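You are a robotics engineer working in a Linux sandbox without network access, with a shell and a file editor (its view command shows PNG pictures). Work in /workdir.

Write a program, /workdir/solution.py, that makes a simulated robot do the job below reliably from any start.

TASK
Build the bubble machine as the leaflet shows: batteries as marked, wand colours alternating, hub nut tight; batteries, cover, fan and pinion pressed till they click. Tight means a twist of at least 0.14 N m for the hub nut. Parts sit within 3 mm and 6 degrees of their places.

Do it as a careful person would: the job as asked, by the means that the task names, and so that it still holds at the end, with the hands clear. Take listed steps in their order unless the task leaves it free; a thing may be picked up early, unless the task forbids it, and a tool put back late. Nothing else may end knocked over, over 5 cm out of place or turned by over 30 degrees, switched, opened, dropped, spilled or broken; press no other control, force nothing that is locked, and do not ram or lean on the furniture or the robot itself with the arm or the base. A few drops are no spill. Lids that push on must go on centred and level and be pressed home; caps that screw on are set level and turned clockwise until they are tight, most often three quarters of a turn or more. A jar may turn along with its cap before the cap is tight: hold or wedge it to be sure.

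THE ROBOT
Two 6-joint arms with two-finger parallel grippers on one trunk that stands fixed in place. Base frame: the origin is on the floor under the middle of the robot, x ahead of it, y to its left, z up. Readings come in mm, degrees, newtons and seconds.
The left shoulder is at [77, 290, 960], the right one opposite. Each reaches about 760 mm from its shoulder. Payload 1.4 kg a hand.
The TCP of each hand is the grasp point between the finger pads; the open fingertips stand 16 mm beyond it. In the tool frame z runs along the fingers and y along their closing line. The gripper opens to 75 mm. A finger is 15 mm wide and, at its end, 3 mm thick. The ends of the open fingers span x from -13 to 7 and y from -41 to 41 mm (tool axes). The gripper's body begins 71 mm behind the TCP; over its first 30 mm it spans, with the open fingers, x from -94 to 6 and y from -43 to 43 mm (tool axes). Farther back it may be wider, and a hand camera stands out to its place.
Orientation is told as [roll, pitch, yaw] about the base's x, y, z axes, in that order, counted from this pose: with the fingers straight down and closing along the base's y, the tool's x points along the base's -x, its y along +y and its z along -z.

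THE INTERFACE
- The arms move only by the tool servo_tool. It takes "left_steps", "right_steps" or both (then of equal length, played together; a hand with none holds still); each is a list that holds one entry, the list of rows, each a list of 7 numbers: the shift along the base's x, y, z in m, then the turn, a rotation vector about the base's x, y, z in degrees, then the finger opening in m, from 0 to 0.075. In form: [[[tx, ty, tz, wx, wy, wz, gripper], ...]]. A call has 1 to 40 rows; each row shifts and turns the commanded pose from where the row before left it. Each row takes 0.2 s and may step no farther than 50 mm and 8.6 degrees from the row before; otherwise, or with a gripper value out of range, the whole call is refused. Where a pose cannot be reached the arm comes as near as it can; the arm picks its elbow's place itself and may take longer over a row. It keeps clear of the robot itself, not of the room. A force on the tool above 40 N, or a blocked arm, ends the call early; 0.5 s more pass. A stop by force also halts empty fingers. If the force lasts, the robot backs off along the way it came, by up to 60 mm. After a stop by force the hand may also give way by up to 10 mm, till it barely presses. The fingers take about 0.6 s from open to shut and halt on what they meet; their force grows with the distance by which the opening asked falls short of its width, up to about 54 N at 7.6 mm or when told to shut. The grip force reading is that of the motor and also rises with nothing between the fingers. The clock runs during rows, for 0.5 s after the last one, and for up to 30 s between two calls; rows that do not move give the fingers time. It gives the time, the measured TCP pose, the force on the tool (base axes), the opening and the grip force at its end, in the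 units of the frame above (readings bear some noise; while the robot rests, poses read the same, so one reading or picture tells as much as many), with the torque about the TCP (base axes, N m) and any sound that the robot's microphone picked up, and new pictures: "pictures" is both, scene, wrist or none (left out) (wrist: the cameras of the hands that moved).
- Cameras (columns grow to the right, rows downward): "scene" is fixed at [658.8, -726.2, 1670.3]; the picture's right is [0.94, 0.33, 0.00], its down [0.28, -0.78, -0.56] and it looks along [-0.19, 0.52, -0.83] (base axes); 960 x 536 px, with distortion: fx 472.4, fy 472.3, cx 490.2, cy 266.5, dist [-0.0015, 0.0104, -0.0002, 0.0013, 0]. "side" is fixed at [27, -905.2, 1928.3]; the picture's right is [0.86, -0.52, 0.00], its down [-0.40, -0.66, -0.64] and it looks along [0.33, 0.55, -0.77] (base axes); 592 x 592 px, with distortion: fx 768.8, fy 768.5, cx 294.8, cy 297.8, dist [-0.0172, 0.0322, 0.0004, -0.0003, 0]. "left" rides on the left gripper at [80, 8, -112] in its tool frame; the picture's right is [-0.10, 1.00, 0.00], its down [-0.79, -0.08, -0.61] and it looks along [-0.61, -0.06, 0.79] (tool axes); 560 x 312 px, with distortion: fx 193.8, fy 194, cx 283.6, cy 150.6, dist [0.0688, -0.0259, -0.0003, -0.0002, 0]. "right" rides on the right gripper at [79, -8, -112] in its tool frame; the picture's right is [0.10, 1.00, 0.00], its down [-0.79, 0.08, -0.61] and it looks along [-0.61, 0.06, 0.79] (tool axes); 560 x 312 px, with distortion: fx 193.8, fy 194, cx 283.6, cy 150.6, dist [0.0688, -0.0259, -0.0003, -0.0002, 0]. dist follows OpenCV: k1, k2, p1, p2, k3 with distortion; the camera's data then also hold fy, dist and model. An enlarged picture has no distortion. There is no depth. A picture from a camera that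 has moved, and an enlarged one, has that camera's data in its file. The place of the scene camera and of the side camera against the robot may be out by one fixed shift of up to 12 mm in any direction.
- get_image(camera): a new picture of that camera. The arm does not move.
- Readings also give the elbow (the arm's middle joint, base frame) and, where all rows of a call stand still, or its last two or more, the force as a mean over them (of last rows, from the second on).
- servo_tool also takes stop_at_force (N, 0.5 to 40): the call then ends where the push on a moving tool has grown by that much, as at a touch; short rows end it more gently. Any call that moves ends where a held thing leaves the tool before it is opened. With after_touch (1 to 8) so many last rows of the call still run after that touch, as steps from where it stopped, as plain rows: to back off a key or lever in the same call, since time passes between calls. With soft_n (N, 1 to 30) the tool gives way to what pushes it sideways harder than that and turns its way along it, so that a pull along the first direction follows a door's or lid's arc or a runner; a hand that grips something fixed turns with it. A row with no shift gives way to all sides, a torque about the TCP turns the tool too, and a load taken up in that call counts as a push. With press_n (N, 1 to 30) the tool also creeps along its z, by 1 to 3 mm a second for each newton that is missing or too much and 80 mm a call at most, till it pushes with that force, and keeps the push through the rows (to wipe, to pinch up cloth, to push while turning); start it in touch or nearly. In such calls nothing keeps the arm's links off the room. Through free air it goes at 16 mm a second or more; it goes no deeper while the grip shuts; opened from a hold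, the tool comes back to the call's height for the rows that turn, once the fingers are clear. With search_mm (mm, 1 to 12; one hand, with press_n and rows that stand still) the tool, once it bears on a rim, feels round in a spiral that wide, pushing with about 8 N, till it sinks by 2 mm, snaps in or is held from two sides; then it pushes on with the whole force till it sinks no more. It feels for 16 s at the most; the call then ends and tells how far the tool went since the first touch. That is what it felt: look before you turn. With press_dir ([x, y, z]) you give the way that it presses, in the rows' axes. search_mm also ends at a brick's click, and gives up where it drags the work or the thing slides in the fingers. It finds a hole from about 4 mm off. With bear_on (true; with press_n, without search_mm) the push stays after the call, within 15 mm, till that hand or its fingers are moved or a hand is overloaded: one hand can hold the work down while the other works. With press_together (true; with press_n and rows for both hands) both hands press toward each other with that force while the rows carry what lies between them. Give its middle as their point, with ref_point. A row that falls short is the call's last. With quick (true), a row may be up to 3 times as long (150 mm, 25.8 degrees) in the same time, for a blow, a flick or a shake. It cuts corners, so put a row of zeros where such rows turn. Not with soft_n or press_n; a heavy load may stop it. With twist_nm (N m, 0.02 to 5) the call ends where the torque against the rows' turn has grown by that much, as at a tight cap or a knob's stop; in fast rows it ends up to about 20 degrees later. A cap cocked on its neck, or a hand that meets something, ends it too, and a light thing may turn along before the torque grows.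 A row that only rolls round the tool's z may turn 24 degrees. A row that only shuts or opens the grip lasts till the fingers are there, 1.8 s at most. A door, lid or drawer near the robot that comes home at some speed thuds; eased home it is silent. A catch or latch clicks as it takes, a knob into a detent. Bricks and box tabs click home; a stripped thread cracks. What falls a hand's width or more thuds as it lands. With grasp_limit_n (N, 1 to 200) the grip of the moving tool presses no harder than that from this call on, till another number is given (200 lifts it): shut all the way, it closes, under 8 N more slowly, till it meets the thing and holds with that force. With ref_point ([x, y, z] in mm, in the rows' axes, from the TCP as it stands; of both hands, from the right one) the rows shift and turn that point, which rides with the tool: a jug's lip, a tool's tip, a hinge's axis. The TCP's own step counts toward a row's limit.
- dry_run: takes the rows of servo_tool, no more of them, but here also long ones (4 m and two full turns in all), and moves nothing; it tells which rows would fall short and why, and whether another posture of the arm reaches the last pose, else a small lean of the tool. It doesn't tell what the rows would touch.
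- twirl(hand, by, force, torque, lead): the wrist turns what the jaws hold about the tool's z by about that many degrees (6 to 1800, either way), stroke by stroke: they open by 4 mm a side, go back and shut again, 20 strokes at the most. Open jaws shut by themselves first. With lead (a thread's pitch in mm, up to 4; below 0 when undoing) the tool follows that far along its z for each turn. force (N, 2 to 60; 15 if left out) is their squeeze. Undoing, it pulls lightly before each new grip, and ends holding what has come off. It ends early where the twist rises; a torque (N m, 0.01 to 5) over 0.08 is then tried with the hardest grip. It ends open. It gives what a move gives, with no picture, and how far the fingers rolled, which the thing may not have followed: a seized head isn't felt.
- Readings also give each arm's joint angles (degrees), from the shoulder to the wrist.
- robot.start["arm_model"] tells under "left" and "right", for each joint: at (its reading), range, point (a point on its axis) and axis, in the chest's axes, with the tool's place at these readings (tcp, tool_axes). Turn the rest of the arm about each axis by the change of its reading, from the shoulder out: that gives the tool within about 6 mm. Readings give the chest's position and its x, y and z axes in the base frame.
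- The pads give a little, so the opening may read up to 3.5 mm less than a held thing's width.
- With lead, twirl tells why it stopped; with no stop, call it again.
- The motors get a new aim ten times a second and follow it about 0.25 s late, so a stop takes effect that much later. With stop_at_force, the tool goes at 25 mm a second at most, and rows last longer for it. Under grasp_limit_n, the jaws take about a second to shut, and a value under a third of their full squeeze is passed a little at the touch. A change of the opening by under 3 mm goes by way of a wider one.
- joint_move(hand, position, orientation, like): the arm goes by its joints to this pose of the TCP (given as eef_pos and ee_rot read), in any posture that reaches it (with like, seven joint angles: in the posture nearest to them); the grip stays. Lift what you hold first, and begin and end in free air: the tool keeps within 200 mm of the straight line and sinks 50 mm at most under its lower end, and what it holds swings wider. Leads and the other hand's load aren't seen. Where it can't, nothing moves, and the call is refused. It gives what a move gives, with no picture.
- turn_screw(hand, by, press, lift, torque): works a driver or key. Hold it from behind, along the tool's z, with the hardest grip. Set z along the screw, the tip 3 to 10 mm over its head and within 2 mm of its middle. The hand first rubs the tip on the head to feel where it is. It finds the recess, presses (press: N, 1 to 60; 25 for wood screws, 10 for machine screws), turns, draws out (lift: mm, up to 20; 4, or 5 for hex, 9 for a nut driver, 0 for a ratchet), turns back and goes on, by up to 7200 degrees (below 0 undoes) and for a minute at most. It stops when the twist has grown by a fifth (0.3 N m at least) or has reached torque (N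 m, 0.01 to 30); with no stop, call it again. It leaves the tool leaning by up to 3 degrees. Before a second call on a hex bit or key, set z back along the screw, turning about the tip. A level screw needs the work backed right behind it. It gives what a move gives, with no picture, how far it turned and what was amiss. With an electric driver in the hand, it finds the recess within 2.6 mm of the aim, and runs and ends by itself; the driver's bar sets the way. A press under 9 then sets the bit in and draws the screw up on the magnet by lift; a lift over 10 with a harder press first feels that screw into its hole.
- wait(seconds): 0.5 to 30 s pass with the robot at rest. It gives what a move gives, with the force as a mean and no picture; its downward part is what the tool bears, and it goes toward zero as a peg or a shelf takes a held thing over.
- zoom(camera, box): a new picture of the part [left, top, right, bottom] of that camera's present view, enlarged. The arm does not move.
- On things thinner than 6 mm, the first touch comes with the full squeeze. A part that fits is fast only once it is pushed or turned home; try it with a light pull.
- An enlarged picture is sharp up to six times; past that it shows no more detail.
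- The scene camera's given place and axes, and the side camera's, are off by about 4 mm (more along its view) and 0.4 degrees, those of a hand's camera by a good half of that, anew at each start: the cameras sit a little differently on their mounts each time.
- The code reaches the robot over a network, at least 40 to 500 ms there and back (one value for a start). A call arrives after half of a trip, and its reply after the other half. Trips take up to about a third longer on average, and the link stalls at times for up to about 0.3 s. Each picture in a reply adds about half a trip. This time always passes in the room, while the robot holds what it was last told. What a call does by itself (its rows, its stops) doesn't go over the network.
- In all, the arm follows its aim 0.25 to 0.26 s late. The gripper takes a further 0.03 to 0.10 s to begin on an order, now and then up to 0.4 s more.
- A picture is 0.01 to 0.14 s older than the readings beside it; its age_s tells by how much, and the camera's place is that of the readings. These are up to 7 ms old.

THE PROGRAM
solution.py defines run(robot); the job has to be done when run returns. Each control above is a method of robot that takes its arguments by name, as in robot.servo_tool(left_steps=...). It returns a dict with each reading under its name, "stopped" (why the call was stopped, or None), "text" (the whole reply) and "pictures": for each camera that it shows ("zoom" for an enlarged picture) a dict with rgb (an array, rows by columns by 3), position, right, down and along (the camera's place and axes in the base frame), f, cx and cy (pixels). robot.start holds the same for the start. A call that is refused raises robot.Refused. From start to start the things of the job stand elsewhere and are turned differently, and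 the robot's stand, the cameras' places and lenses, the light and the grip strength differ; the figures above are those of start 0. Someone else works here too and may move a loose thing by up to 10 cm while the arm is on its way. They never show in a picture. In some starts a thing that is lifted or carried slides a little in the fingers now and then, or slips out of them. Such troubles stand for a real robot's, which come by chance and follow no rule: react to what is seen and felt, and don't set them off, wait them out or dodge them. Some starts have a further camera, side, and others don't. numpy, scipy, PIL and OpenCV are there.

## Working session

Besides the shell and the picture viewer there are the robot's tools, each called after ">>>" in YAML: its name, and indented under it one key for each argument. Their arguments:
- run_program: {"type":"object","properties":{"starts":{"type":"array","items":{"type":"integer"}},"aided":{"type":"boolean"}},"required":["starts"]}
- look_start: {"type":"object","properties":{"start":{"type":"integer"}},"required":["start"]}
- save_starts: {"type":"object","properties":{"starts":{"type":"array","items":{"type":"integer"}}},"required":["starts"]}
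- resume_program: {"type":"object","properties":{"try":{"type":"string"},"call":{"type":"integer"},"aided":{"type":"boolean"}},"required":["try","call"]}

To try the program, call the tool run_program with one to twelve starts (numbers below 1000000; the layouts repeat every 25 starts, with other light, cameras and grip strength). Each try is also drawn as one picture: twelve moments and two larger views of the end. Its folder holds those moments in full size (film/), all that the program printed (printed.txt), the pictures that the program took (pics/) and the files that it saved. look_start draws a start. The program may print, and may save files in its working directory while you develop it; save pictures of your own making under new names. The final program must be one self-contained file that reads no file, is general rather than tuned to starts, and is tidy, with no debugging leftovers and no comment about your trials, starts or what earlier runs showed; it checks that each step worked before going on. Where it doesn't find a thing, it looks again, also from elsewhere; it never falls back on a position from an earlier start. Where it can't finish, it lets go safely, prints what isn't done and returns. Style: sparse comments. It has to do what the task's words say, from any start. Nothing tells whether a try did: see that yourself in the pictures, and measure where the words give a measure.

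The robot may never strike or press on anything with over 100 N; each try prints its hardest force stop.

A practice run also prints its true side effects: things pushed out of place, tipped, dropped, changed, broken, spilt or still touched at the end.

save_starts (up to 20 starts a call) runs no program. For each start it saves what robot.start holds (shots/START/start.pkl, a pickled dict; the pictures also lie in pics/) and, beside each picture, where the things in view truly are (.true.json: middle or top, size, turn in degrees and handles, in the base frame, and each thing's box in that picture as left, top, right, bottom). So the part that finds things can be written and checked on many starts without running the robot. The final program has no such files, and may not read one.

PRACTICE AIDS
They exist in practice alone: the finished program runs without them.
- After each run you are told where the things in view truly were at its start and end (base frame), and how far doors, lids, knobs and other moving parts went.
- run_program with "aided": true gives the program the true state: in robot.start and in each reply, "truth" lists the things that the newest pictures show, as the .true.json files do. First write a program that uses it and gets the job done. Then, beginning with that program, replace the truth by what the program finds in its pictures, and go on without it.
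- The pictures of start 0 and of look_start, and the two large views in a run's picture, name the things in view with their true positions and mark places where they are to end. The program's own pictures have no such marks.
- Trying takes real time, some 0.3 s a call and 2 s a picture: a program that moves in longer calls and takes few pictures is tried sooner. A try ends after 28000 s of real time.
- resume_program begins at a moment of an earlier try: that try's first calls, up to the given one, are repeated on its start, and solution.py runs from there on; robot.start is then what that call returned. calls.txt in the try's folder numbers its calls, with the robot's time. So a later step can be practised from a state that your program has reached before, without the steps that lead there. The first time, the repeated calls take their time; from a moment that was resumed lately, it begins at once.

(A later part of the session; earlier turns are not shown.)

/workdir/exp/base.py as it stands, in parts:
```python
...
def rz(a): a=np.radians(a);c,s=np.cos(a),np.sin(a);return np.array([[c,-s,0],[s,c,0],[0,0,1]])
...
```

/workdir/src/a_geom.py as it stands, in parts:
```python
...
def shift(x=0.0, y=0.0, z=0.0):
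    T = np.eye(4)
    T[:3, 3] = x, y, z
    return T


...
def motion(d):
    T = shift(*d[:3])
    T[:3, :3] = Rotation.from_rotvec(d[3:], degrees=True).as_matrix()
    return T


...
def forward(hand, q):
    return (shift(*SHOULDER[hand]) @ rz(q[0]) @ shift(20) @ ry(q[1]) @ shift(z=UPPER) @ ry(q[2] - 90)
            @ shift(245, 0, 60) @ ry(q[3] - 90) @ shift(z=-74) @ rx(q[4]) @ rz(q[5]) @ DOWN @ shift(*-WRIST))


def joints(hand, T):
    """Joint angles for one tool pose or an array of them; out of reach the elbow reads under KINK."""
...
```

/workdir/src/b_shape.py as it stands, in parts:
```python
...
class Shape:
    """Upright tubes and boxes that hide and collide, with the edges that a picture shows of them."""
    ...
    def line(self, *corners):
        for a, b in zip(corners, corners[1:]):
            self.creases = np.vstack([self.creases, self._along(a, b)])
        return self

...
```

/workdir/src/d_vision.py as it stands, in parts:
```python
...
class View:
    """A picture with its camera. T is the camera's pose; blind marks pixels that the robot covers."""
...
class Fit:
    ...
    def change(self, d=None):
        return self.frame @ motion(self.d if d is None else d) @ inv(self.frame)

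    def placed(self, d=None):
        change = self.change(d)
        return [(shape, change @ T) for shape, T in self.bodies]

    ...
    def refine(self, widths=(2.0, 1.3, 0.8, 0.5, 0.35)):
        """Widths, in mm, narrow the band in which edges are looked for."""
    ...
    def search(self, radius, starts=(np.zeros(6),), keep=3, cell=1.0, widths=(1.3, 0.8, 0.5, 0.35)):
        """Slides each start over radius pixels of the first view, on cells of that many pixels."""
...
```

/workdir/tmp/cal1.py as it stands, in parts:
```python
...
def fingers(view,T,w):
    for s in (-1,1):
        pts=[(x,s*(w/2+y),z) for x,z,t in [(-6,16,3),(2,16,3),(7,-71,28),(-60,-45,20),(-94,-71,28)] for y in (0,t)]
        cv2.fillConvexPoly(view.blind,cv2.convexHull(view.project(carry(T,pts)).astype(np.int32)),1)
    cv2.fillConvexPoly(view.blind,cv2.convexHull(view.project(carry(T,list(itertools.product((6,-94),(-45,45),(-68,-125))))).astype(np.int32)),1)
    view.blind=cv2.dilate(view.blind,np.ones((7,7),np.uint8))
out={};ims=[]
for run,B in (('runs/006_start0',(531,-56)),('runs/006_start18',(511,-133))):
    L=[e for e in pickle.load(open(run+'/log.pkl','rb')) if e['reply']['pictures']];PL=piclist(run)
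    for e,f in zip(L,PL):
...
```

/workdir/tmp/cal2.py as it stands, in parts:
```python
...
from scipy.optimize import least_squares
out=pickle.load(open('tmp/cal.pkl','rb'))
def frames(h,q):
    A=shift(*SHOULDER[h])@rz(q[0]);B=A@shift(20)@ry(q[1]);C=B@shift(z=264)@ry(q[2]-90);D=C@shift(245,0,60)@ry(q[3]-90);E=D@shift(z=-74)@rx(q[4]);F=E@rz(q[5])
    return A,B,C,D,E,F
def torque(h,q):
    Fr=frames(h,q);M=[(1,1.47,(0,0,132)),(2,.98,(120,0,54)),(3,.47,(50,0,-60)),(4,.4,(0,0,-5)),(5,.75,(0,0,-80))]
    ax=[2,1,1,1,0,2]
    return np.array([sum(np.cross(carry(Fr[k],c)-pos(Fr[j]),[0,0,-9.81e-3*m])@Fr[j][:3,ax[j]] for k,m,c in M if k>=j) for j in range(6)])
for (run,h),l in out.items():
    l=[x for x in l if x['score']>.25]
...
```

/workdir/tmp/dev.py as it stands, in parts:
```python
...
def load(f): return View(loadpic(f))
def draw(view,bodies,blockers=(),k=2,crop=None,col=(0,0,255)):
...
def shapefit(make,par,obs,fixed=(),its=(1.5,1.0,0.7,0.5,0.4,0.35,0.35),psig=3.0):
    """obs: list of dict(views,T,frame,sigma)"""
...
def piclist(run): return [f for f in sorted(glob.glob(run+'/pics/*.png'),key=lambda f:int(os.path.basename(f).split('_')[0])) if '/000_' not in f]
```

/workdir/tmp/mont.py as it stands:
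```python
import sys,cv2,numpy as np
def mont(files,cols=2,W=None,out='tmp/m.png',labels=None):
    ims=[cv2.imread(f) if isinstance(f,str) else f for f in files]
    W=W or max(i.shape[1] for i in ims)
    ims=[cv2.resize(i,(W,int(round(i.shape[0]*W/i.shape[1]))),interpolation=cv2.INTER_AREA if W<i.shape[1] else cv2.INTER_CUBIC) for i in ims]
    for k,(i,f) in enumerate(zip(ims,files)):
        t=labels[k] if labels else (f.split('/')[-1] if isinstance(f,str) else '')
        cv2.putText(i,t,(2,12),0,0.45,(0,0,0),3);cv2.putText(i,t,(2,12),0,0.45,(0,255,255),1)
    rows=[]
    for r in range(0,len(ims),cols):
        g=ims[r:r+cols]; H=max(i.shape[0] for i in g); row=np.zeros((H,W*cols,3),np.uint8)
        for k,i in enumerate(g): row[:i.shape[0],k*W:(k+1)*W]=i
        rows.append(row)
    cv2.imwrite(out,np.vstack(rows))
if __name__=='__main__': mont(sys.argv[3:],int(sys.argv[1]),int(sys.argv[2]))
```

```bash
cd /workdir; cat > tmp/cal4.py <<'E'
exec(open('tmp/cal1.py').read().split('out={}')[0])
exec('def frames'+open('tmp/cal2.py').read().split('def frames')[1].split('for (run')[0])
from scipy.optimize import least_squares
out=pickle.load(open('tmp/cal.pkl','rb'))
for run,B in (('runs/006_start0',(531,-56)),('runs/006_start18',(511,-133))):
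    L=[e for e in pickle.load(open(run+'/log.pkl','rb')) if e['reply']['pictures']];PL=piclist(run);k={'left':0,'right':0}
    for e,f in zip(L,PL):
        if e['name']=='zoom':continue
        h=list(e['reply']['pictures'])[0];x=out[run,h][k[h]];k[h]+=1;x['f']=f;x['w']=e['st'][h+'_width'];x['B']=B;x['q']=joints(h,x['T']);x['tau']=torque(h,x['q'])
def model(h,x,p):
    q=x['q'];T=forward(h,q+p[:6]+p[16:22]*x['tau']);T2=forward(h,q+p[:6]+p[16:22]*x['tau']+np.r_[0,0,0,p[22:25]]);T[:3,:3]=T2[:3,:3]
    C=T@inv(forward(h,q))@x['cam']@motion(p[6:12]);return shift(*p[12:15])@shift(520,-100)@rz(p[15])@shift(-520,100)@C
def dvec(x,C):
    M=inv(x['frame'])@x['cam']@inv(C)@x['frame'];return np.r_[pos(M),Rotation.from_matrix(M[:3,:3]).as_rotvec(degrees=True)]
def solve(h,l,mode):
    sig=np.r_[[4 if mode!=2 else .4]*6,4,4,4,.3,.3,.3,8,8,3,.3,[1e-4,.2,.2,.3,.3,1e-4],[1e-4 if mode<1 else 4]*3]
    def res(p): return np.array([np.linalg.cholesky(x['info']).T@(dvec(x,model(h,x,p))-dvec(x,x['camt'])) for x in l])
    s=least_squares(lambda p:np.r_[res(p*sig).ravel()/3,p],np.zeros(25),loss='soft_l1');p=s.x*sig
    return p,s.cost
for (run,h),l in out.items():
    l=l[:23]
    for it in range(2):
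        p,c=solve(h,[x for x in l if x['score']>.35],1)
        for x in l:
            v=load(x['f']);fingers(v,x['T'],x['w']);d=dvec(x,model(h,x,p))
            F=Fit([v],[(BASE,shift(*x['B'],754))],x['frame'],[30,30,30,10,10,10]);F.d=d;F.refine((3,2,1.3,.8,.5,.35))
            if F.score>x['score']-.03: x.update(score=F.score,info=F.information,camt=inv(F.change())@v.T,Tt=inv(F.change())@x['T'])
    for mode in (0,1,2):
        p,c=solve(h,[x for x in l if x['score']>.3],mode)
        r=np.array([gap(model(h,x,p)@inv(x['camt'])@shift(*x['B'],760),shift(*x['B'],760)) for x in l if x['score']>.3])
        print(run[-7:],h,mode,len(r),'cost %.0f'%c,'med',np.median(abs(r),0),'\n   off',p[:6],'mount',p[6:12],'base',p[12:16],'c',p[17:21],'wr',p[22:])
pickle.dump(out,open('tmp/cal4.pkl','wb'))
E
time python3 tmp/cal4.py
```

```text
_start0 left 0 23 cost 83 med [0.97 0.81 1.24 0.24 0.39 0.13] 
   off [-0.21 -3.41  3.55  0.11 -0.18 -1.5 ] mount [ 1.54  3.14 -1.62 -0.12  0.23  0.14] base [ 25.81  21.6  -14.49  -0.19] c [ 0.15 -0.39  0.83  0.58] wr [-0.  0. -0.]
_start0 left 1 23 cost 80 med [1.22 1.01 1.49 0.25 0.44 0.13] 
   off [-0.22 -2.24  4.3   0.63 -0.36 -1.26] mount [ 2.34  4.3  -2.91 -0.06  0.18  0.1 ] base [ 26.49  21.16 -12.51  -0.19] c [ 0.11 -0.6   0.88  0.25] wr [-0.91  0.28 -0.22]
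_start0 left 2 23 cost 89 med [1.27 0.74 1.41 0.27 0.71 0.11] 
   off [-0.08 -0.29  1.35  0.57 -0.23 -0.03] mount [ 3.06  3.48 -2.16 -0.03  0.23  0.13] base [23.38 21.36 -5.23 -0.27] c [ 0.04 -0.21  0.47  0.19] wr [-0.84  0.   -1.5 ]
_start0 right 0 23 cost 100 med [0.63 0.64 0.34 0.32 0.69 0.16] 
   off [-0.26 -2.52  2.07 -0.08 -0.01  3.29] mount [-2.34  0.96  1.3  -0.16 -0.12 -0.07] base [27.58 28.   -8.37 -0.05] c [ 0.13 -0.13  0.37  0.2 ] wr [-0. -0.  0.]
_start0 right 1 23 cost 87 med [0.63 0.69 0.64 0.32 0.61 0.16] 
   off [-0.19 -0.51  1.63  0.86  0.16  2.32] mount [-3.04  2.96  1.26  0.16 -0.09 -0.05] base [28.78 26.61 -4.27 -0.05] c [ 0.05 -0.19  0.23  0.11] wr [-1.68 -0.    0.95]
_start0 right 2 23 cost 91 med [0.57 0.63 0.55 0.28 0.69 0.15] 
   off [-0.1  -0.04  0.78  0.71  0.15  0.04] mount [-4.84  2.71  1.2   0.14 -0.07 -0.04] base [28.19 25.68 -2.22 -0.11] c [ 0.04 -0.05  0.09  0.1 ] wr [-1.63 -0.02  3.19]
start18 left 0 23 cost 80 med [0.69 1.06 1.48 0.32 0.66 0.19] 
   off [-0.17 -1.26  1.57  0.46  1.29  5.31] mount [-2.2  -1.05 -5.42 -0.5   0.11  0.1 ] base [ 5.57 -3.41 -5.67 -0.01] c [ 0.07 -0.17  0.42  0.23] wr [-0. -0.  0.]
start18 left 1 23 cost 77 med [0.75 1.03 1.36 0.33 0.62 0.19] 
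   off [-0.35 -0.64  2.02  0.59  2.36  4.33] mount [-3.64 -1.34 -4.   -0.37  0.19  0.17] base [ 5.09 -4.09 -2.4  -0.  ] c [ 0.05 -0.28  0.53  0.17] wr [-0.54 -1.19  1.13]
start18 left 2 23 cost 85 med [0.73 1.   1.52 0.24 0.72 0.19] 
   off [-0.13 -0.15  0.28  0.46  1.7   0.06] mount [-6.42 -1.   -4.52 -0.4   0.14  0.13] base [ 3.67 -3.75 -1.05 -0.06] c [ 0.03 -0.    0.24  0.16] wr [-0.19 -0.52  5.27]
start18 right 0 23 cost 169 med [0.57 0.82 0.69 0.48 0.38 0.16] 
   off [-0.6  -2.56  0.96 -4.46  1.18 -1.87] mount [ 2.52  1.06 -2.12 -0.33 -0.11 -0.12] base [-16.61  -2.42 -11.55  -0.01] c [ 0.13 -0.06  0.06  0.36] wr [-0. -0. -0.]
start18 right 1 23 cost 158 med [0.63 0.87 1.1  0.54 0.27 0.19] 
   off [-0.57  0.25  0.08 -3.23  1.   -2.23] mount [ 1.76  3.3  -1.88  0.06 -0.07 -0.09] base [-16.58  -2.68  -5.47  -0.01] c [ 0.02 -0.1  -0.22  0.23] wr [-2.15  0.42  0.36]
start18 right 2 23 cost 167 med [0.64 0.97 1.11 0.57 0.22 0.23] 
   off [-0.37  0.09  0.08 -2.77  0.73 -0.05] mount [ 3.64  3.6  -1.66  0.13 -0.1  -0.11] base [-15.25  -3.58  -7.26  -0.17] c [ 0.03 -0.13 -0.22  0.12] wr [-2.4   0.78 -1.84]
real	1m51.870s
user	1m51.778s
sys	0m0.144s
```

```bash
cd /workdir; cat > tmp/cal5.py <<'E'
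exec(open('tmp/cal1.py').read().split('out={}')[0])
out=pickle.load(open('tmp/cal4.pkl','rb'));ims=[]
for k,l in out.items(): print(k,np.array([x['score'] for x in l[:23]]))
for k,i in ((('runs/006_start0','left'),22),(('runs/006_start0','right'),5),(('runs/006_start18','right'),22),(('runs/006_start18','left'),22)):
    x=out[k][i];v=load(x['f']);fingers(v,x['T'],x['w']);v.T=x['camt'];ims.append(draw(v,[(BASE,shift(*x['B'],754))]))
mont(ims,2,1000)
E
python3 tmp/cal5.py; ls runs/006_start0 runs/006_start0/film; cat runs/006_start0/printed.txt | tail -20
```

```text
('runs/006_start0', 'left') [0.47 0.45 0.46 0.52 0.42 0.42 0.5  0.39 0.4  0.47 0.42 0.47 0.51 0.4  0.47 0.63 0.46 0.4  0.48 0.4  0.45 0.46 0.47]
('runs/006_start0', 'right') [0.52 0.45 0.47 0.43 0.41 0.5  0.45 0.48 0.48 0.5  0.43 0.5  0.47 0.48 0.5  0.36 0.51 0.5  0.49 0.5  0.48 0.5  0.49]
('runs/006_start18', 'left') [0.41 0.4  0.41 0.38 0.35 0.34 0.34 0.46 0.46 0.37 0.42 0.5  0.37 0.41 0.44 0.41 0.38 0.39 0.4  0.35 0.6  0.51 0.4 ]
('runs/006_start18', 'right') [0.48 0.51 0.42 0.52 0.46 0.51 0.47 0.52 0.49 0.42 0.49 0.52 0.47 0.47 0.44 0.46 0.49 0.44 0.48 0.43 0.5  0.45 0.51]
runs/006_start0:
calls.txt
film
film.png
log.pkl
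pics
printed.txt
solution.py

runs/006_start0/film:
00_0s.png
01_19s.png
02_34s.png
03_51s.png
04_66s.png
05_85s.png
06_97s.png
07_120s.png
08_139s.png
09_165s.png
10_185s.png
11_215s.png
43  t 96.0 cmd [462.  54. 885.] err [-0.9  3.7 -7.3] [ 0.2  0.6 -0.1] F [-0.3, 0.4, 0.0] M [0.03, 0.03, -0.05] w 29.4 0.0 None
45  t 98.6 cmd [462.  54. 885.] err [-0.8  3.6 -7.1] [ 0.2  0.5 -0.1] F [1.2, 0.2, -0.6] M [0.01, 0.04, 0.03] w 0.0 41.5 None
88  t 200.9 cmd [ 462. -106.  885.] err [ 0.8 -0.5 -3.6] [-0.5  0.4  0.2] F [-0.7, 0.0, -1.4] M [-0.01, -0.01, 0.02] w 30.1 0.1 None
90  t 203.5 cmd [ 462. -106.  885.] err [ 1.  -0.6 -3.4] [-0.5  0.3  0.2] F [-0.4, 0.1, -0.4] M [0.01, 0.03, -0.03] w 0.0 40.0 None
92  t 209.8 cmd [ 400. -330.  930.] err [ 2.7  0.2 -2. ] [ 0.6  0.6 -0.4] F [1.6, 0.2, 0.1] M [0.01, 0.0, 0.0] w 0.0 39.9 None
```

View /workdir/tmp/m.png

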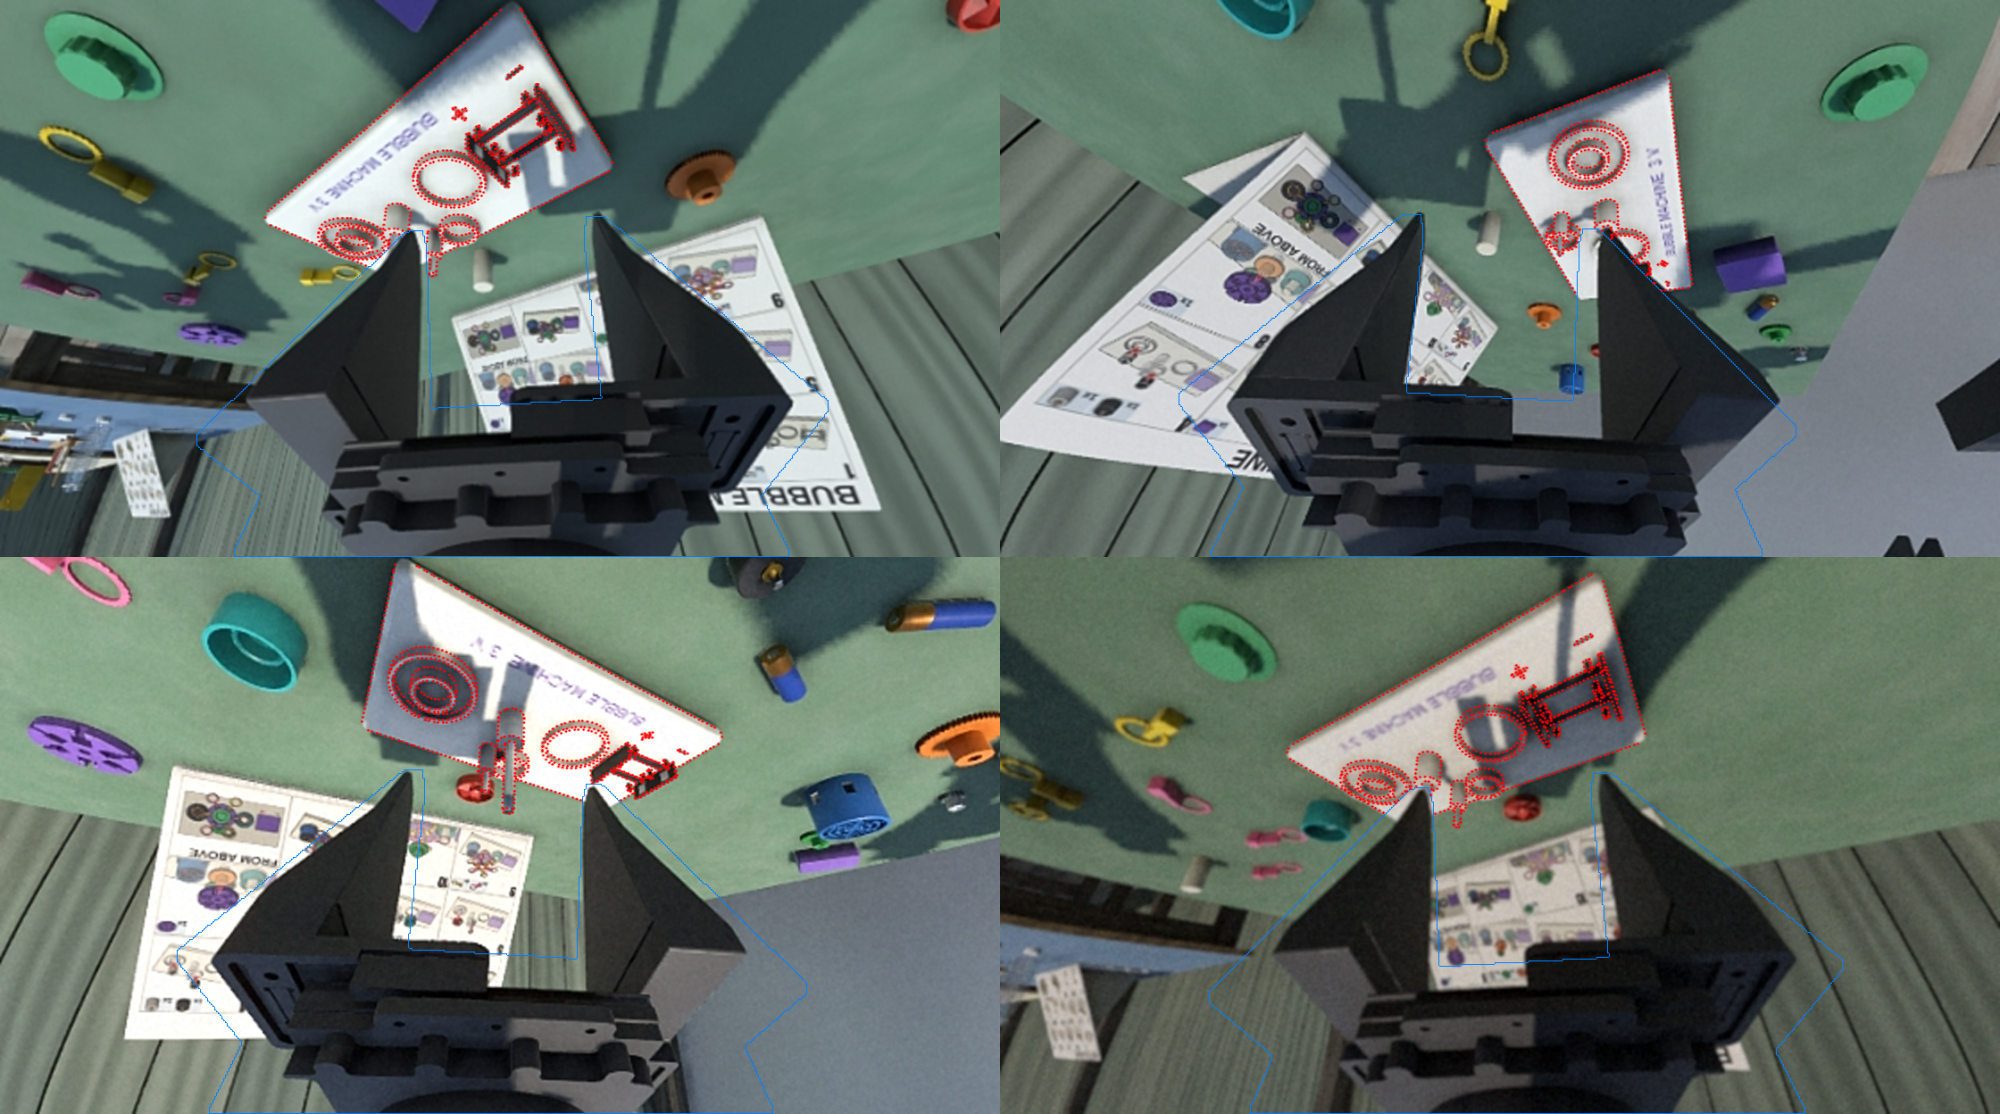

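```bash
cd /workdir; cat tmp/fitparts.py exp/e3.py; cat shots/18/pics/*scene.true.json | head -c 1500; ls runs/005_start18/pics | wc -l; ls runs/003_start0/pics | wc -l
```

```text
exec(open('tmp/dev.py').read())
class P:
    def __init__(s,p): s.__dict__.update(p)
def motor(p):
    p=P(p);return Shape(.8).tube(p.r,0,p.h).circle(p.r,p.e).tube(p.cr,p.h,p.ch).tube(p.sr,p.ch,p.H)
def gear(p):
    p=P(p);s=Shape(.8).tube(p.hr,p.h,p.H,bore=p.b).solid(p.root+.6,0,p.h)
    for k in range(int(p.n)):
        T=rz(k*360/p.n);o=[(p.root,-p.wr),(p.tip,-p.wt),(p.tip,p.wt),(p.root,p.wr)]
        for z in (0,p.h): s.line(*carry(T,[(x,y,z) for x,y in o]))
    return s
def duct(p):
    p=P(p);s=Shape().tube(p.r,0,p.H).circle(p.b,p.H)
    for r in (p.g1,p.g2,p.g3): s.circle(r-p.w,p.H).circle(r+p.w,p.H)
    return s
def cup(p):
    p=P(p);return Shape().tube(p.r,0,p.H,bore=p.b).solid(p.r,0,p.fl).tube(p.sr,p.fl,p.sh,bore=p.sb)
def wick(p):
    p=P(p);return Shape().tube(p.r,p.c0,p.H-p.c).circle(p.r-p.c,p.H)
def fan(p):
    p=P(p);return Shape().tube(p.r,p.z0,p.h,bore=p.b).solid(p.b,0,p.h-2).circle(p.hr,p.H)
def nut(p):
    p=P(p);return Shape().tube(p.r,0,p.h).solid(p.kr+.5,p.h,p.H-.1).circle(p.kr,p.H)
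def cover(p):
    p=P(p);return Shape().box((-p.a,-p.b,0),(p.a,p.b,p.H),p.rd)
def battery(p):
    p=P(p);return Shape().tube(p.r,-25,p.z1).circle(p.r,p.zc).tube(p.nr,p.z1,p.z2)
def wand(p):
    p=P(p);return Shape().box((-p.a,-p.a,0),(p.a,p.a,p.H)).box((p.a,-p.w,0),(p.L,p.w,p.sh)).solid(p.ro,0,p.rh,p.cx,0,p.ri).circle(p.ri,0,p.cx).circle(p.ri,p.rh,p.cx).circle(p.ro,p.rh,p.cx)
def hub(p):
    p=P(p);s=Shape().tube(p.r,0,p.H)
    for k in range(6):
        s.line(*carry(rz(60*k),[(x,y,p.H) for x,y in [(37.8,-p.c),(p.b,-p.c),(p.b,-p.w),(p.a,-p.w),(p.a,p.w),(p.b,p.w),(p.b,p.c),(37.8,p.c)]]))
        s.line(*carry(rz(60*k),[(p.h,-p.h*.577,p.H),(p.h,p.h*.577,p.H)]))
    return s
PL=piclist('runs/005_start18');Z18=[load(f) for f in piclist('runs/004_start18')[2:]];Z12=[load(f) for f in piclist('runs/004_start12')[2:]]
Z0=[load('runs/002_start0/pics/008_zoom'),load('runs/003_start0/pics/099_zoom')]
def best(Z,Pt): return min(Z,key=lambda v:np.abs((v.project(np.array(Pt,float))-v.size/2)/v.size).max())
def teeth(Pt,r):
    v=best(Z18,Pt);a=np.arange(720)*np.pi/360;out=[]
    for dx in np.arange(-6,6,.7):
      for dy in np.arange(-6,6,.7):
        u=v.project(np.c_[Pt[0]+dx+r*np.cos(a),Pt[1]+dy+r*np.sin(a),np.full(720,748)]).astype(np.float32)
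        F=np.abs(np.fft.rfft(cv2.remap(v.rgb,u[None],None,1)[0].astype(float),axis=0)).sum(1);F[:12]=0;out.append((F.max(),F.argmax()))
    return max(out)[1]
n=[teeth((351,217,748),24.5),teeth((511,346,748),15.3),teeth((399,347,748),8)];print(n)
J=dict(
gmotor=(motor,dict(r=14,h=26,e=2,cr=4,ch=28,sr=2,H=36),'r',(358,-70),(559,344),None,8),
fmotor=(motor,dict(r=12,h=24,e=2,cr=4,ch=26,sr=2,H=34),'r',(340,289),(461,230),(538,308),2),
large=(gear,dict(n=n[0],tip=25.5,root=23.3,wr=1.1,wt=.5,h=6,hr=9.5,H=26,b=4.4),'n',(359,218),(545,437),(658,140),1),
small=(gear,dict(n=n[1],tip=16.5,root=14.3,wr=1.1,wt=.5,h=6,hr=7,H=18,b=3.4),'n',(521,347),(468,438),(353,261),5),
pinion=(gear,dict(n=n[2],tip=9.3,root=7,wr=1.1,wt=.5,h=6,hr=6,H=16,b=0),'nb',(408,348),None,(334,364),3),
duct=(duct,dict(r=26.5,H=50,b=24.5,g1=6.5,g2=12.5,g3=18.5,w=.6),'',(451,230),(697,-23),None,4),
cup=(cup,dict(r=24,H=30,b=21.5,fl=2,sr=13.5,sh=14,sb=11.5),'r',(540,-298),(354,-127),None,12),
wick=(wick,dict(r=11,H=46,c=1,c0=1),'r',(535,-550),(538,-295),(632,-85),13),
fan=(fan,dict(r=22.5,z0=0,h=11,b=21,hr=6,H=15),'',(642,-105),None,(626,333),14),
nut=(nut,dict(r=22.5,h=2.5,kr=12,H=20),'',(390,-182),(480,-267),(360,-100),9),
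cover=(cover,dict(a=32,b=27,H=22,rd=3),'',(552,419,-25),None,(418,86,100),None),
battery=(battery,dict(r=7,z1=24,zc=10,nr=2.5,z2=25),'r',(394,21,-104),(422,165,-114),(373,176,-111),0),
wand=(wand,dict(a=6,H=16,w=2.5,L=27,sh=12,ro=15.5,ri=11.5,rh=3,cx=40),'',(387,-278,-93),(340,-262,61),None,10),
hub=(hub,dict(r=38,H=10,c=3.1,b=27.6,a=14.4,w=6.6,h=4.5),'',(772,-461,167),(681,-135,85),None,None))
ims=[]
for name,(mk,par,fx,a,b,c,w) in J.items():
    if sys.argv[1:] and name not in sys.argv[1:]: continue
    obs=[];E=shift(z=7)@ry(90) if name=='battery' else np.eye(4)
    ys=[k*90/par['n'] for k in range(4)] if 'n' in par else (range(-12,13,3) if name=='cover' else [0])
    for Z,q,off in ((Z18,a,(-9,-2,2.5)),(Z12,b,(0,0,-2.5)),(Z0,c,(-5,-16,5)),('w',a if w is not None else None,(0,0,0))):
        if q is None: continue
        Pt=np.array([q[0],q[1],740])+off;T=shift(*Pt)@rz(q[2] if len(q)>2 else 0)
        if Z=='w':
            v=load(PL[2*w+1]);C=v.T@motion(np.array([10.4,5.7,-.4,.2,-4,3.3] if w<8 else [-9,14.5,1,5.8,1.4,-1.8]))@inv(v.T);T=C@T;sg=[15,15,10,2,2,8];zs=(-8,-4,0,4,8);rad=80
        else: v=best(Z,Pt);sg=[15,15,1,.2,.2,8];zs=(0,);rad=60
        f=Fit([v],[(mk(par),T@E)],T,sg).search(rad,[np.array([0,0,z,0,0,y]) for z in zs for y in ys],cell=1.5,keep=6)
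        obs.append(dict(views=[v],T=T@E,frame=T,sigma=sg,d=f.d))
    print(name,end=' ');fits=shapefit(mk,par,obs,fixed=list(fx),its=(.8,.6,.5,.4,.3,.3) if 'n' in par else (1.5,1,.7,.5,.4,.3))
    ims+=[draw(f.views[0],f.placed(),k=3,crop=1.15) for f in fits[-2:]]
mont(ims,7,250)
def zoomat(b,cam,c,P,mm):
    u=proj(c,P)[0]; H,W=c['rgb'].shape[:2]; d=(np.array(P)-c['position'])@c['along']
    hh=max(H/12,mm/2*c['f']/d); hw=hh*W/H
    x=int(np.clip(u[0]-hw,0,W-2*hw)); y=int(np.clip(u[1]-hh,0,H-2*hh))
    return b.call('zoom',camera=cam,box=[x,y,int(x+2*hw),int(y+2*hh)],tag=(cam,list(P)))
def run(robot):
    b=Bot(robot); print(time.time())
    try:
        b.go('right',[200,-520,1000],ori(-50,0))
        L={'left':[('battery',394,21),('large',359,218),('fmotor',340,289),('pinion',408,348),('duct',451,230),('small',521,347),('cover',550,421),('holder',512,-4)],
           'right':[('gmotor',358,-70),('nut',390,-182),('wand',386,-303),('wand',444,-396),('cup',540,-298),('wick',535,-550),('fan',642,-105),('seat',515,-198),('post',515,-135)]}
        for h in L:
            for n,x,y in L[h]:
                yaw=np.degrees(np.arctan2(y-SH[h][1],x-60)); d=rz(yaw)[:,0]
                z={'duct':825,'holder':815,'seat':815,'post':850,'fan':870,'wick':810,'small':810}.get(n,800)
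                lean=0 if np.hypot(y-SH[h][1],x-60)<450 else 15
                if n=='fan': lean=25
                p=np.array([x,y,z])-d*(25+lean)
                R=ori(yaw,lean)
                assert ik(h,np.r_[p[:2],890],R) is not None,n
                b.go(h,[*p[:2],890],R); r=b.go(h,p,step=20,pictures='wrist',tag=n); b.show(h,n)
                zoomat(b,h,r['pictures'][h],[x,y,{'post':800}.get(n,755)],90)
                b.go(h,[*p[:2],890])
            b.go(h,[200,520 if h=='left' else -520,1000],ori(50 if h=='left' else -50,0))
    finally: b.save(); print(time.time())
{"time_s": 0.0, "things": [{"name": "fan motor", "centre": [340.0, 289.0, 757.0], "size": [24.0, 24.0, 34.0], "yaw": -110.0, "tilt": 0, "foot_top_z": [740.0, 774.0], "box": [385, 153, 395, 165]}, {"name": "gear motor", "centre": [358.0, -70.0, 758.0], "size": [28.0, 28.0, 36.0], "yaw": -85.0, "tilt": 0, "foot_top_z": [740.0, 776.0], "box": [422, 251, 435, 267]}, {"name": "fan duct", "centre": [451.0, 230.0, 765.0], "size": [53.0, 53.0, 50.0], "yaw": 174.0, "tilt": 0, "foot_top_z": [740.0, 790.0], "box": [425, 146, 447, 174]}, {"name": "small gear", "centre": [521.0, 347.0, 749.0], "size": [33.0, 33.0, 18.0], "yaw": -59.0, "tilt": 0, "foot_top_z": [740.0, 758.0], "box": [444, 128, 458, 140]}, {"name": "large gear", "centre": [359.0, 218.0, 753.0], "size": [51.0, 51.0, 26.0], "yaw": 56.0, "tilt": 0, "foot_top_z": [740.0, 766.0], "box": [393, 168, 414, 186]}, {"name": "wick holder", "centre": [540.0, -298.0, 755.0], "size": [48.0, 48.0, 30.0], "yaw": -62.0, "tilt": 0, "foot_top_z": [740.0, 770.0], "box": [531, 307, 556, 335]}, {"name": "foam wick", "centre": [535.0, -550.0, 763.0], "size": [22.0, 22.0, 46.0], "yaw": 42.0, "tilt": 0, "foot_top_z": [740.0, 786.0], "box": [588, 428, 604, 450]}, {"name":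 "wand hub", "centre": [772.0, -461.0, 745.0], "size": [77.0, 78.0, 10.0], "yaw": 167.0, "tilt": 0, "foot_top_z": [740.0, 750.0], "box": [665, 342, 709, 381]}, {"name": "yellow bubble wand", "centre": [377.0, -547.0, 748.0], "size": [62.0, 32.0, 16.0], "yaw": -87.0, "tilt": 0, "foot_76
20
```

View /workdir/tmp/leaf.png

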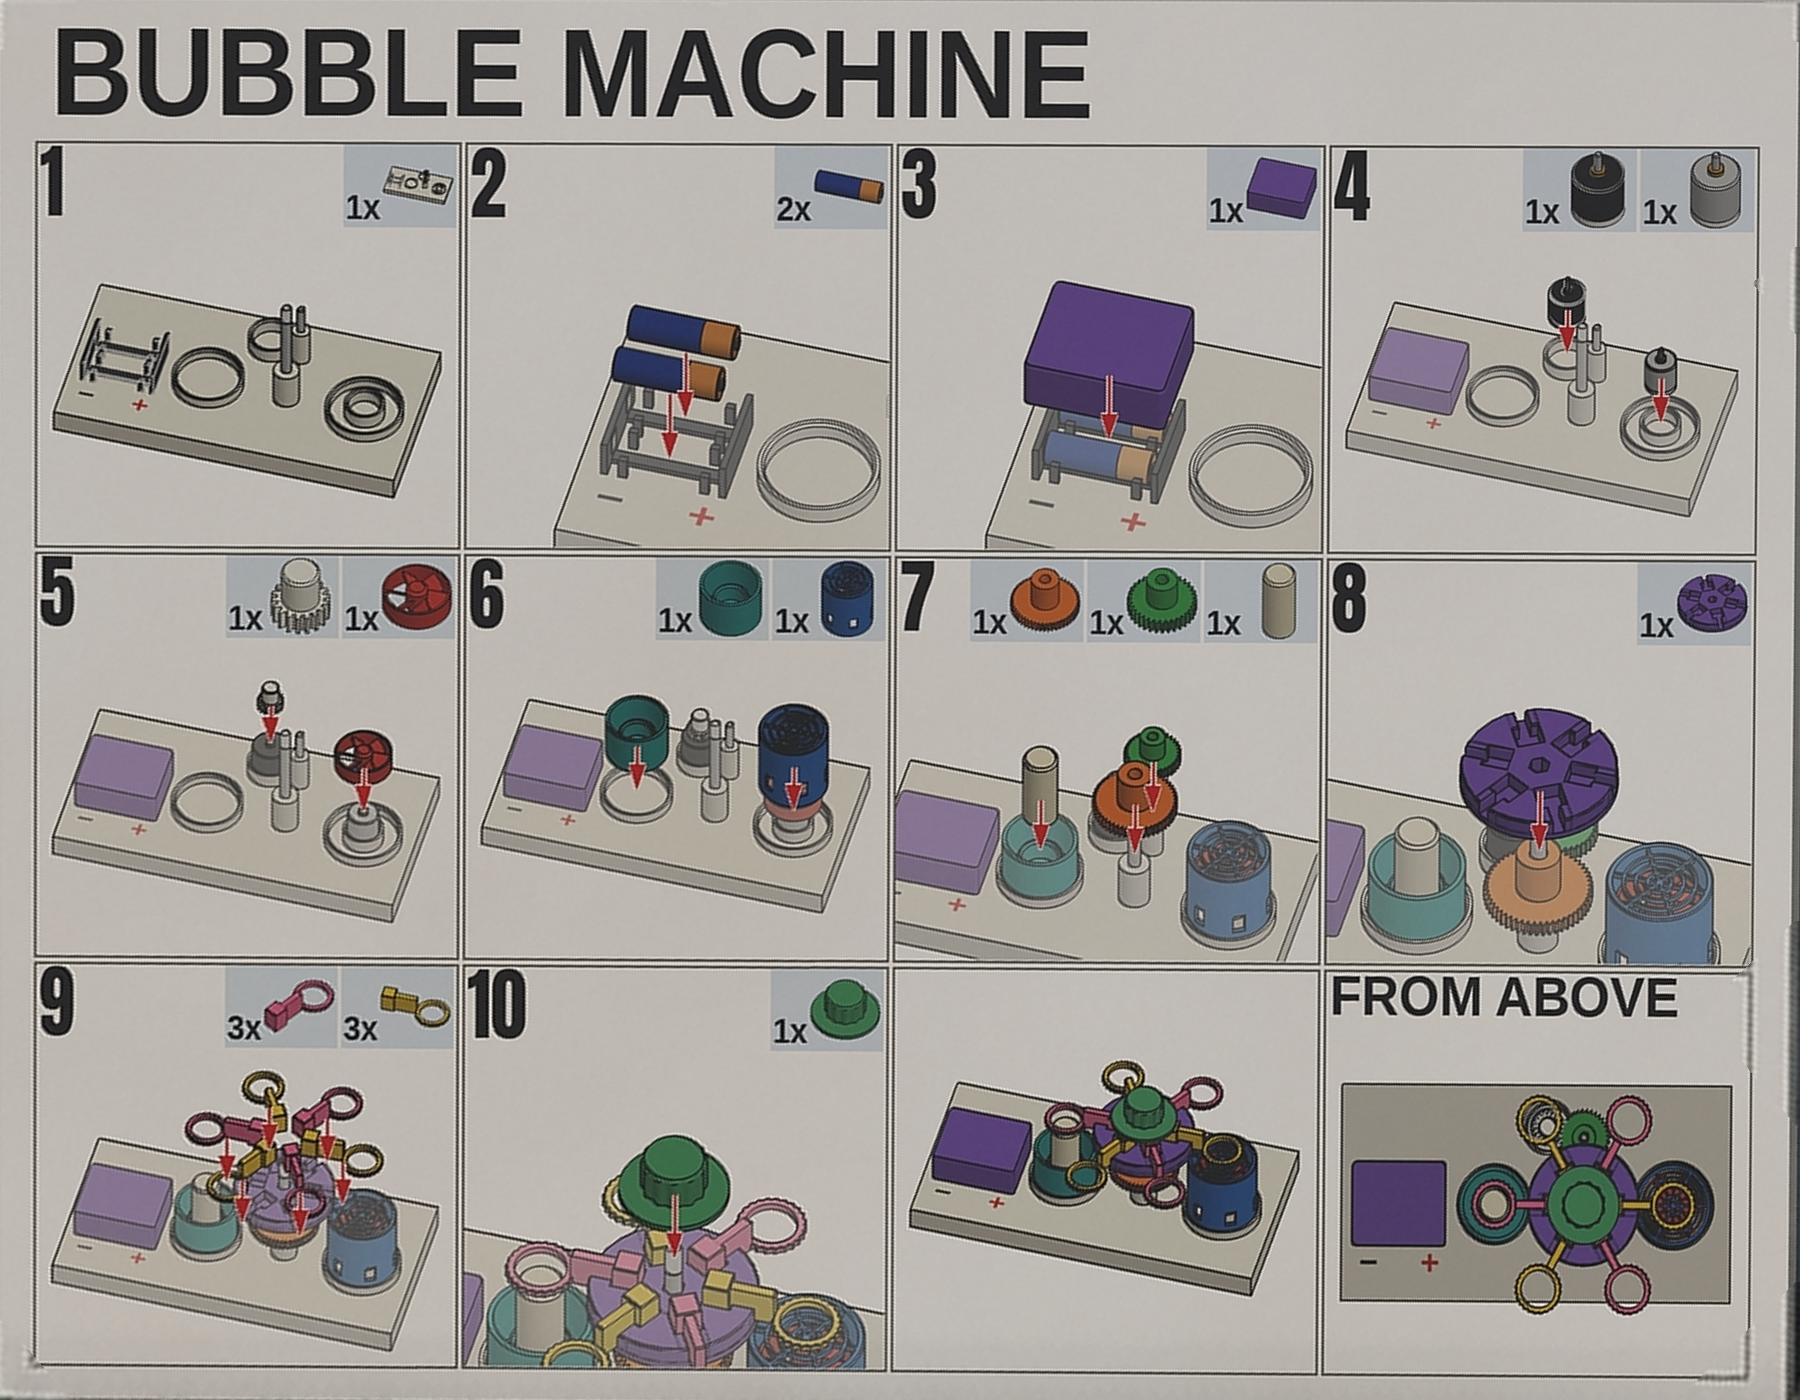

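```bash
cd /workdir; cat > tmp/f1.py <<'E'
exec(open('tmp/dev.py').read())
run='runs/006_start18'
L=[e for e in pickle.load(open(run+'/log.pkl','rb')) if e['reply']['pictures']];PL=piclist(run)
ims=[]
for i,(e,f) in enumerate(zip(L,PL)):
    if i>78 and i<87: print(i,f,e['st']['right_width'])
sel=[f for e,f in zip(L,PL)][79:86]
ims=[(255*(cv2.imread(f)/255)**.55).astype(np.uint8) for f in sel[1:]]
mont(ims,3,620)
E
python3 tmp/f1.py
```

```text
79 runs/006_start18/pics/106_right.png 75.1
80 runs/006_start18/pics/107_zoom.png 75.1
81 runs/006_start18/pics/108_zoom.png 75.1
82 runs/006_start18/pics/109_right.png 30.2
83 runs/006_start18/pics/111_zoom.png 30.2
84 runs/006_start18/pics/112_right.png 0.0
85 runs/006_start18/pics/113_zoom.png 0.0
86 runs/006_start18/pics/116_zoom.png 0.0
```

View /workdir/tmp/m.png

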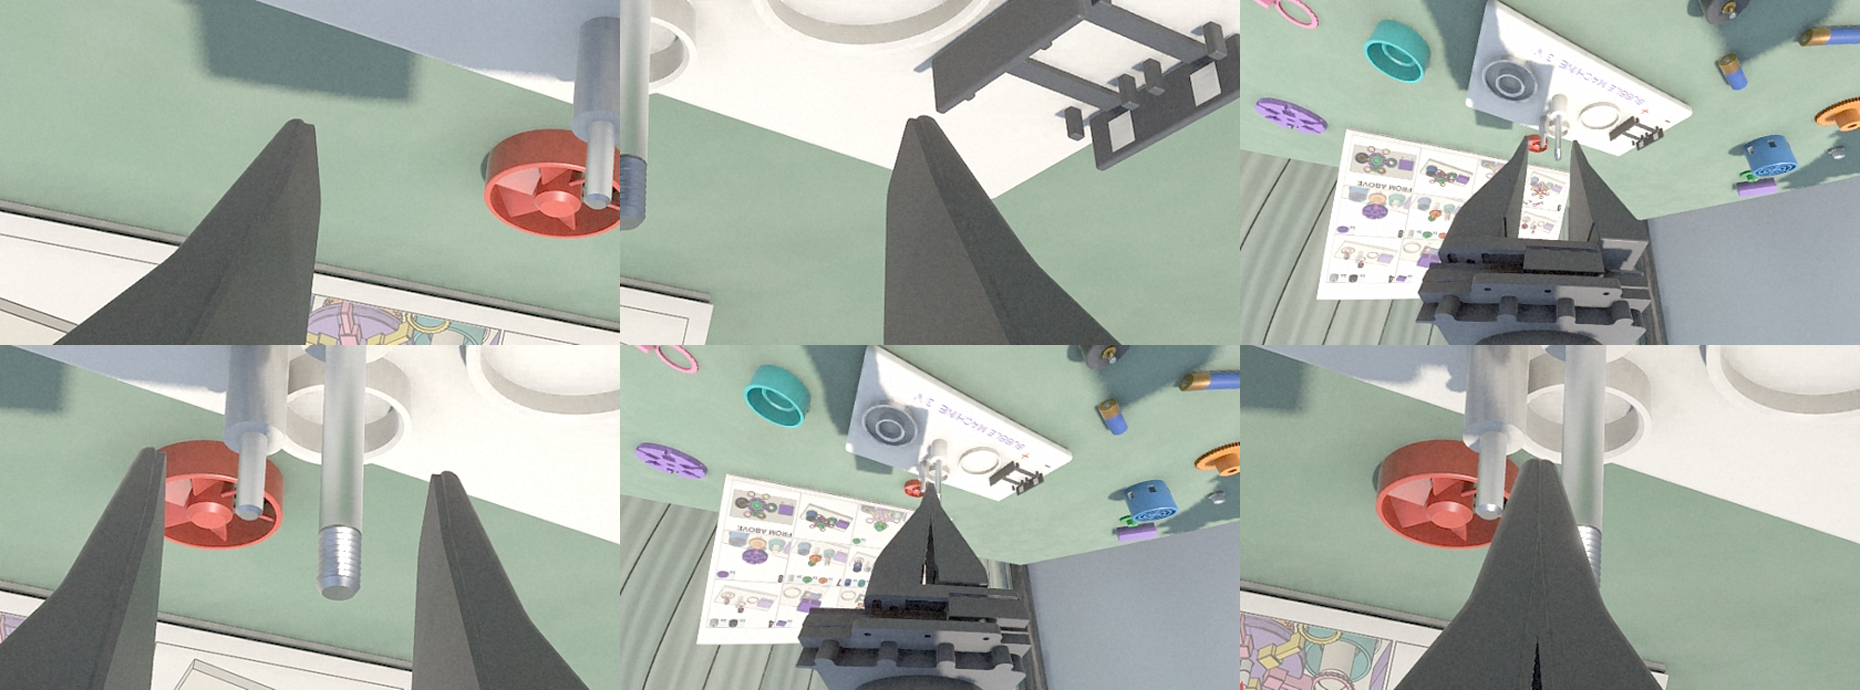

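```bash
cd /workdir; cat >> tmp/dev.py <<'E'
def readpose(st,h):
    T=shift(*st[h+'_eef_pos']);T[:3,:3]=Rotation.from_euler('xyz',st[h+'_ee_rot'],degrees=True).as_matrix();return T@DOWN
E
cat > tmp/f2.py <<'E'
exec(open('tmp/dev.py').read())
class P:
    def __init__(s,p): s.__dict__.update(p)
def fing(p):
    p=P(p);s=Shape(.6)
    for k in (-1,1):
        s.line(*[(x,k*(37.5+y),z) for x,y,z in [(7,p.y4,-36),(7,p.y3,-18),(7,p.y2,p.z2),(6.5,p.y1,15),(6,p.y0,16),(p.xa,0,16),(p.xb,p.yb,p.zb),(-50,p.yc,p.zc)]])
    return s
par=dict(y4=20,y3=11,y2=8,z2=-12,y1=3,y0=1.5,xa=-4.5,xb=-18,yb=0,zb=3,yc=0,zc=-35)
obs=[]
def add(vs,T):
    for v in vs: v.T=inv(T)@v.T
    sg=[2.5,2.5,4,.25,.25,.25]
    f=Fit(vs,[(fing(par),np.eye(4))],vs[0].T,sg).search(14,[np.array([0,0,z,0,0,0]) for z in (-6,-3,0,3,6)])
    obs.append(dict(views=vs,T=np.eye(4),frame=vs[0].T,sigma=sg,d=f.d))
for run in ('runs/006_start0','runs/006_start18'):
    L=[e for e in pickle.load(open(run+'/log.pkl','rb')) if e['reply']['pictures']];PL=piclist(run)
    for h,i in (('left',36),('right',79)): add([load(f) for f in PL[i:i+3]],readpose(L[i]['st'],h))
for n in range(20):
    st=pickle.load(open(f'shots/{n}/start.pkl','rb'))
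    for h in HANDS: add([View(st['pictures'][h])],readpose(st,h))
fits=shapefit(fing,par,obs,fixed=['yb'],its=(1.5,1,1,.7,.5,.4,.3,.3),psig=1.5)
D=np.array([f.d for f in fits]);print(D[:4]);print(D[4:6],D[40:42]);print(D[4::2].mean(0),D[5::2].mean(0),D[4:].std(0))
print(np.array([pos(o['views'][0].T) for o in obs[4:16]]))
mont([draw(v,fits[k].placed(),k=1) for k in (0,3) for v in fits[k].views]+[draw(fits[k].views[0],fits[k].placed(),k=1) for k in (8,13,20)],3,560)
E
python3 tmp/f2.py
```

```text
y4=17.14(0.09) y3=9.56(0.08) y2=6.97(0.07) z2=-11.65(0.25) y1=2.63(0.06) y0=0.08(0.06) xa=-4.30(0.20) xb=-16.80(0.38) zb=2.07(0.53) yc=1.99(0.10) zc=-36.47(0.63) scores [0.85 0.75 0.82 0.85 0.68 0.74 0.77 0.81 0.75 0.78 0.73 0.78 0.64 0.69 0.69 0.78 0.61 0.79 0.73 0.7  0.86 0.84 0.7  0.75 0.68 0.72 0.71 0.67 0.66 0.75 0.8  0.75 0.76
 0.74 0.62 0.72 0.67 0.64 0.76 0.76 0.66 0.79 0.79 0.76]
[[ 0.7  -0.19 -0.1  -0.05 -0.1  -0.07]
 [ 4.44  0.56 -3.1   0.13 -0.01  0.19]
 [ 1.19  1.05  3.82  0.11  0.04  0.07]
 [-1.85  1.85  1.1   0.15 -0.14 -0.16]]
[[-0.28  0.72 -0.34 -0.09 -0.16 -0.21]
 [ 3.43 -0.44 -3.41  0.05  0.03 -0.05]] [[ 0.85  1.21  2.08 -0.01 -0.07 -0.01]
 [-1.62  1.8   0.22  0.03 -0.09 -0.21]]
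[-0.27 -0.19 -0.65 -0.01 -0.08 -0.09] [-0.57  1.13 -1.3  -0.03 -0.03  0.  ] [1.77 1.67 2.45 0.06 0.06 0.13]
[[  78.03    8.26 -111.34]
 [  80.37   -7.46 -112.6 ]
 [  79.12    9.6  -111.44]
 [  80.56   -8.6  -112.85]
 [  80.12    6.63 -111.58]
 [  78.68   -7.53 -112.49]
 [  79.64    6.13 -111.08]
 [  78.62   -6.98 -112.72]
 [  80.78    9.18 -111.23]
 [  79.42   -8.83 -112.79]
 [  79.72    9.07 -111.54]
 [  80.17   -8.21 -112.69]]
```

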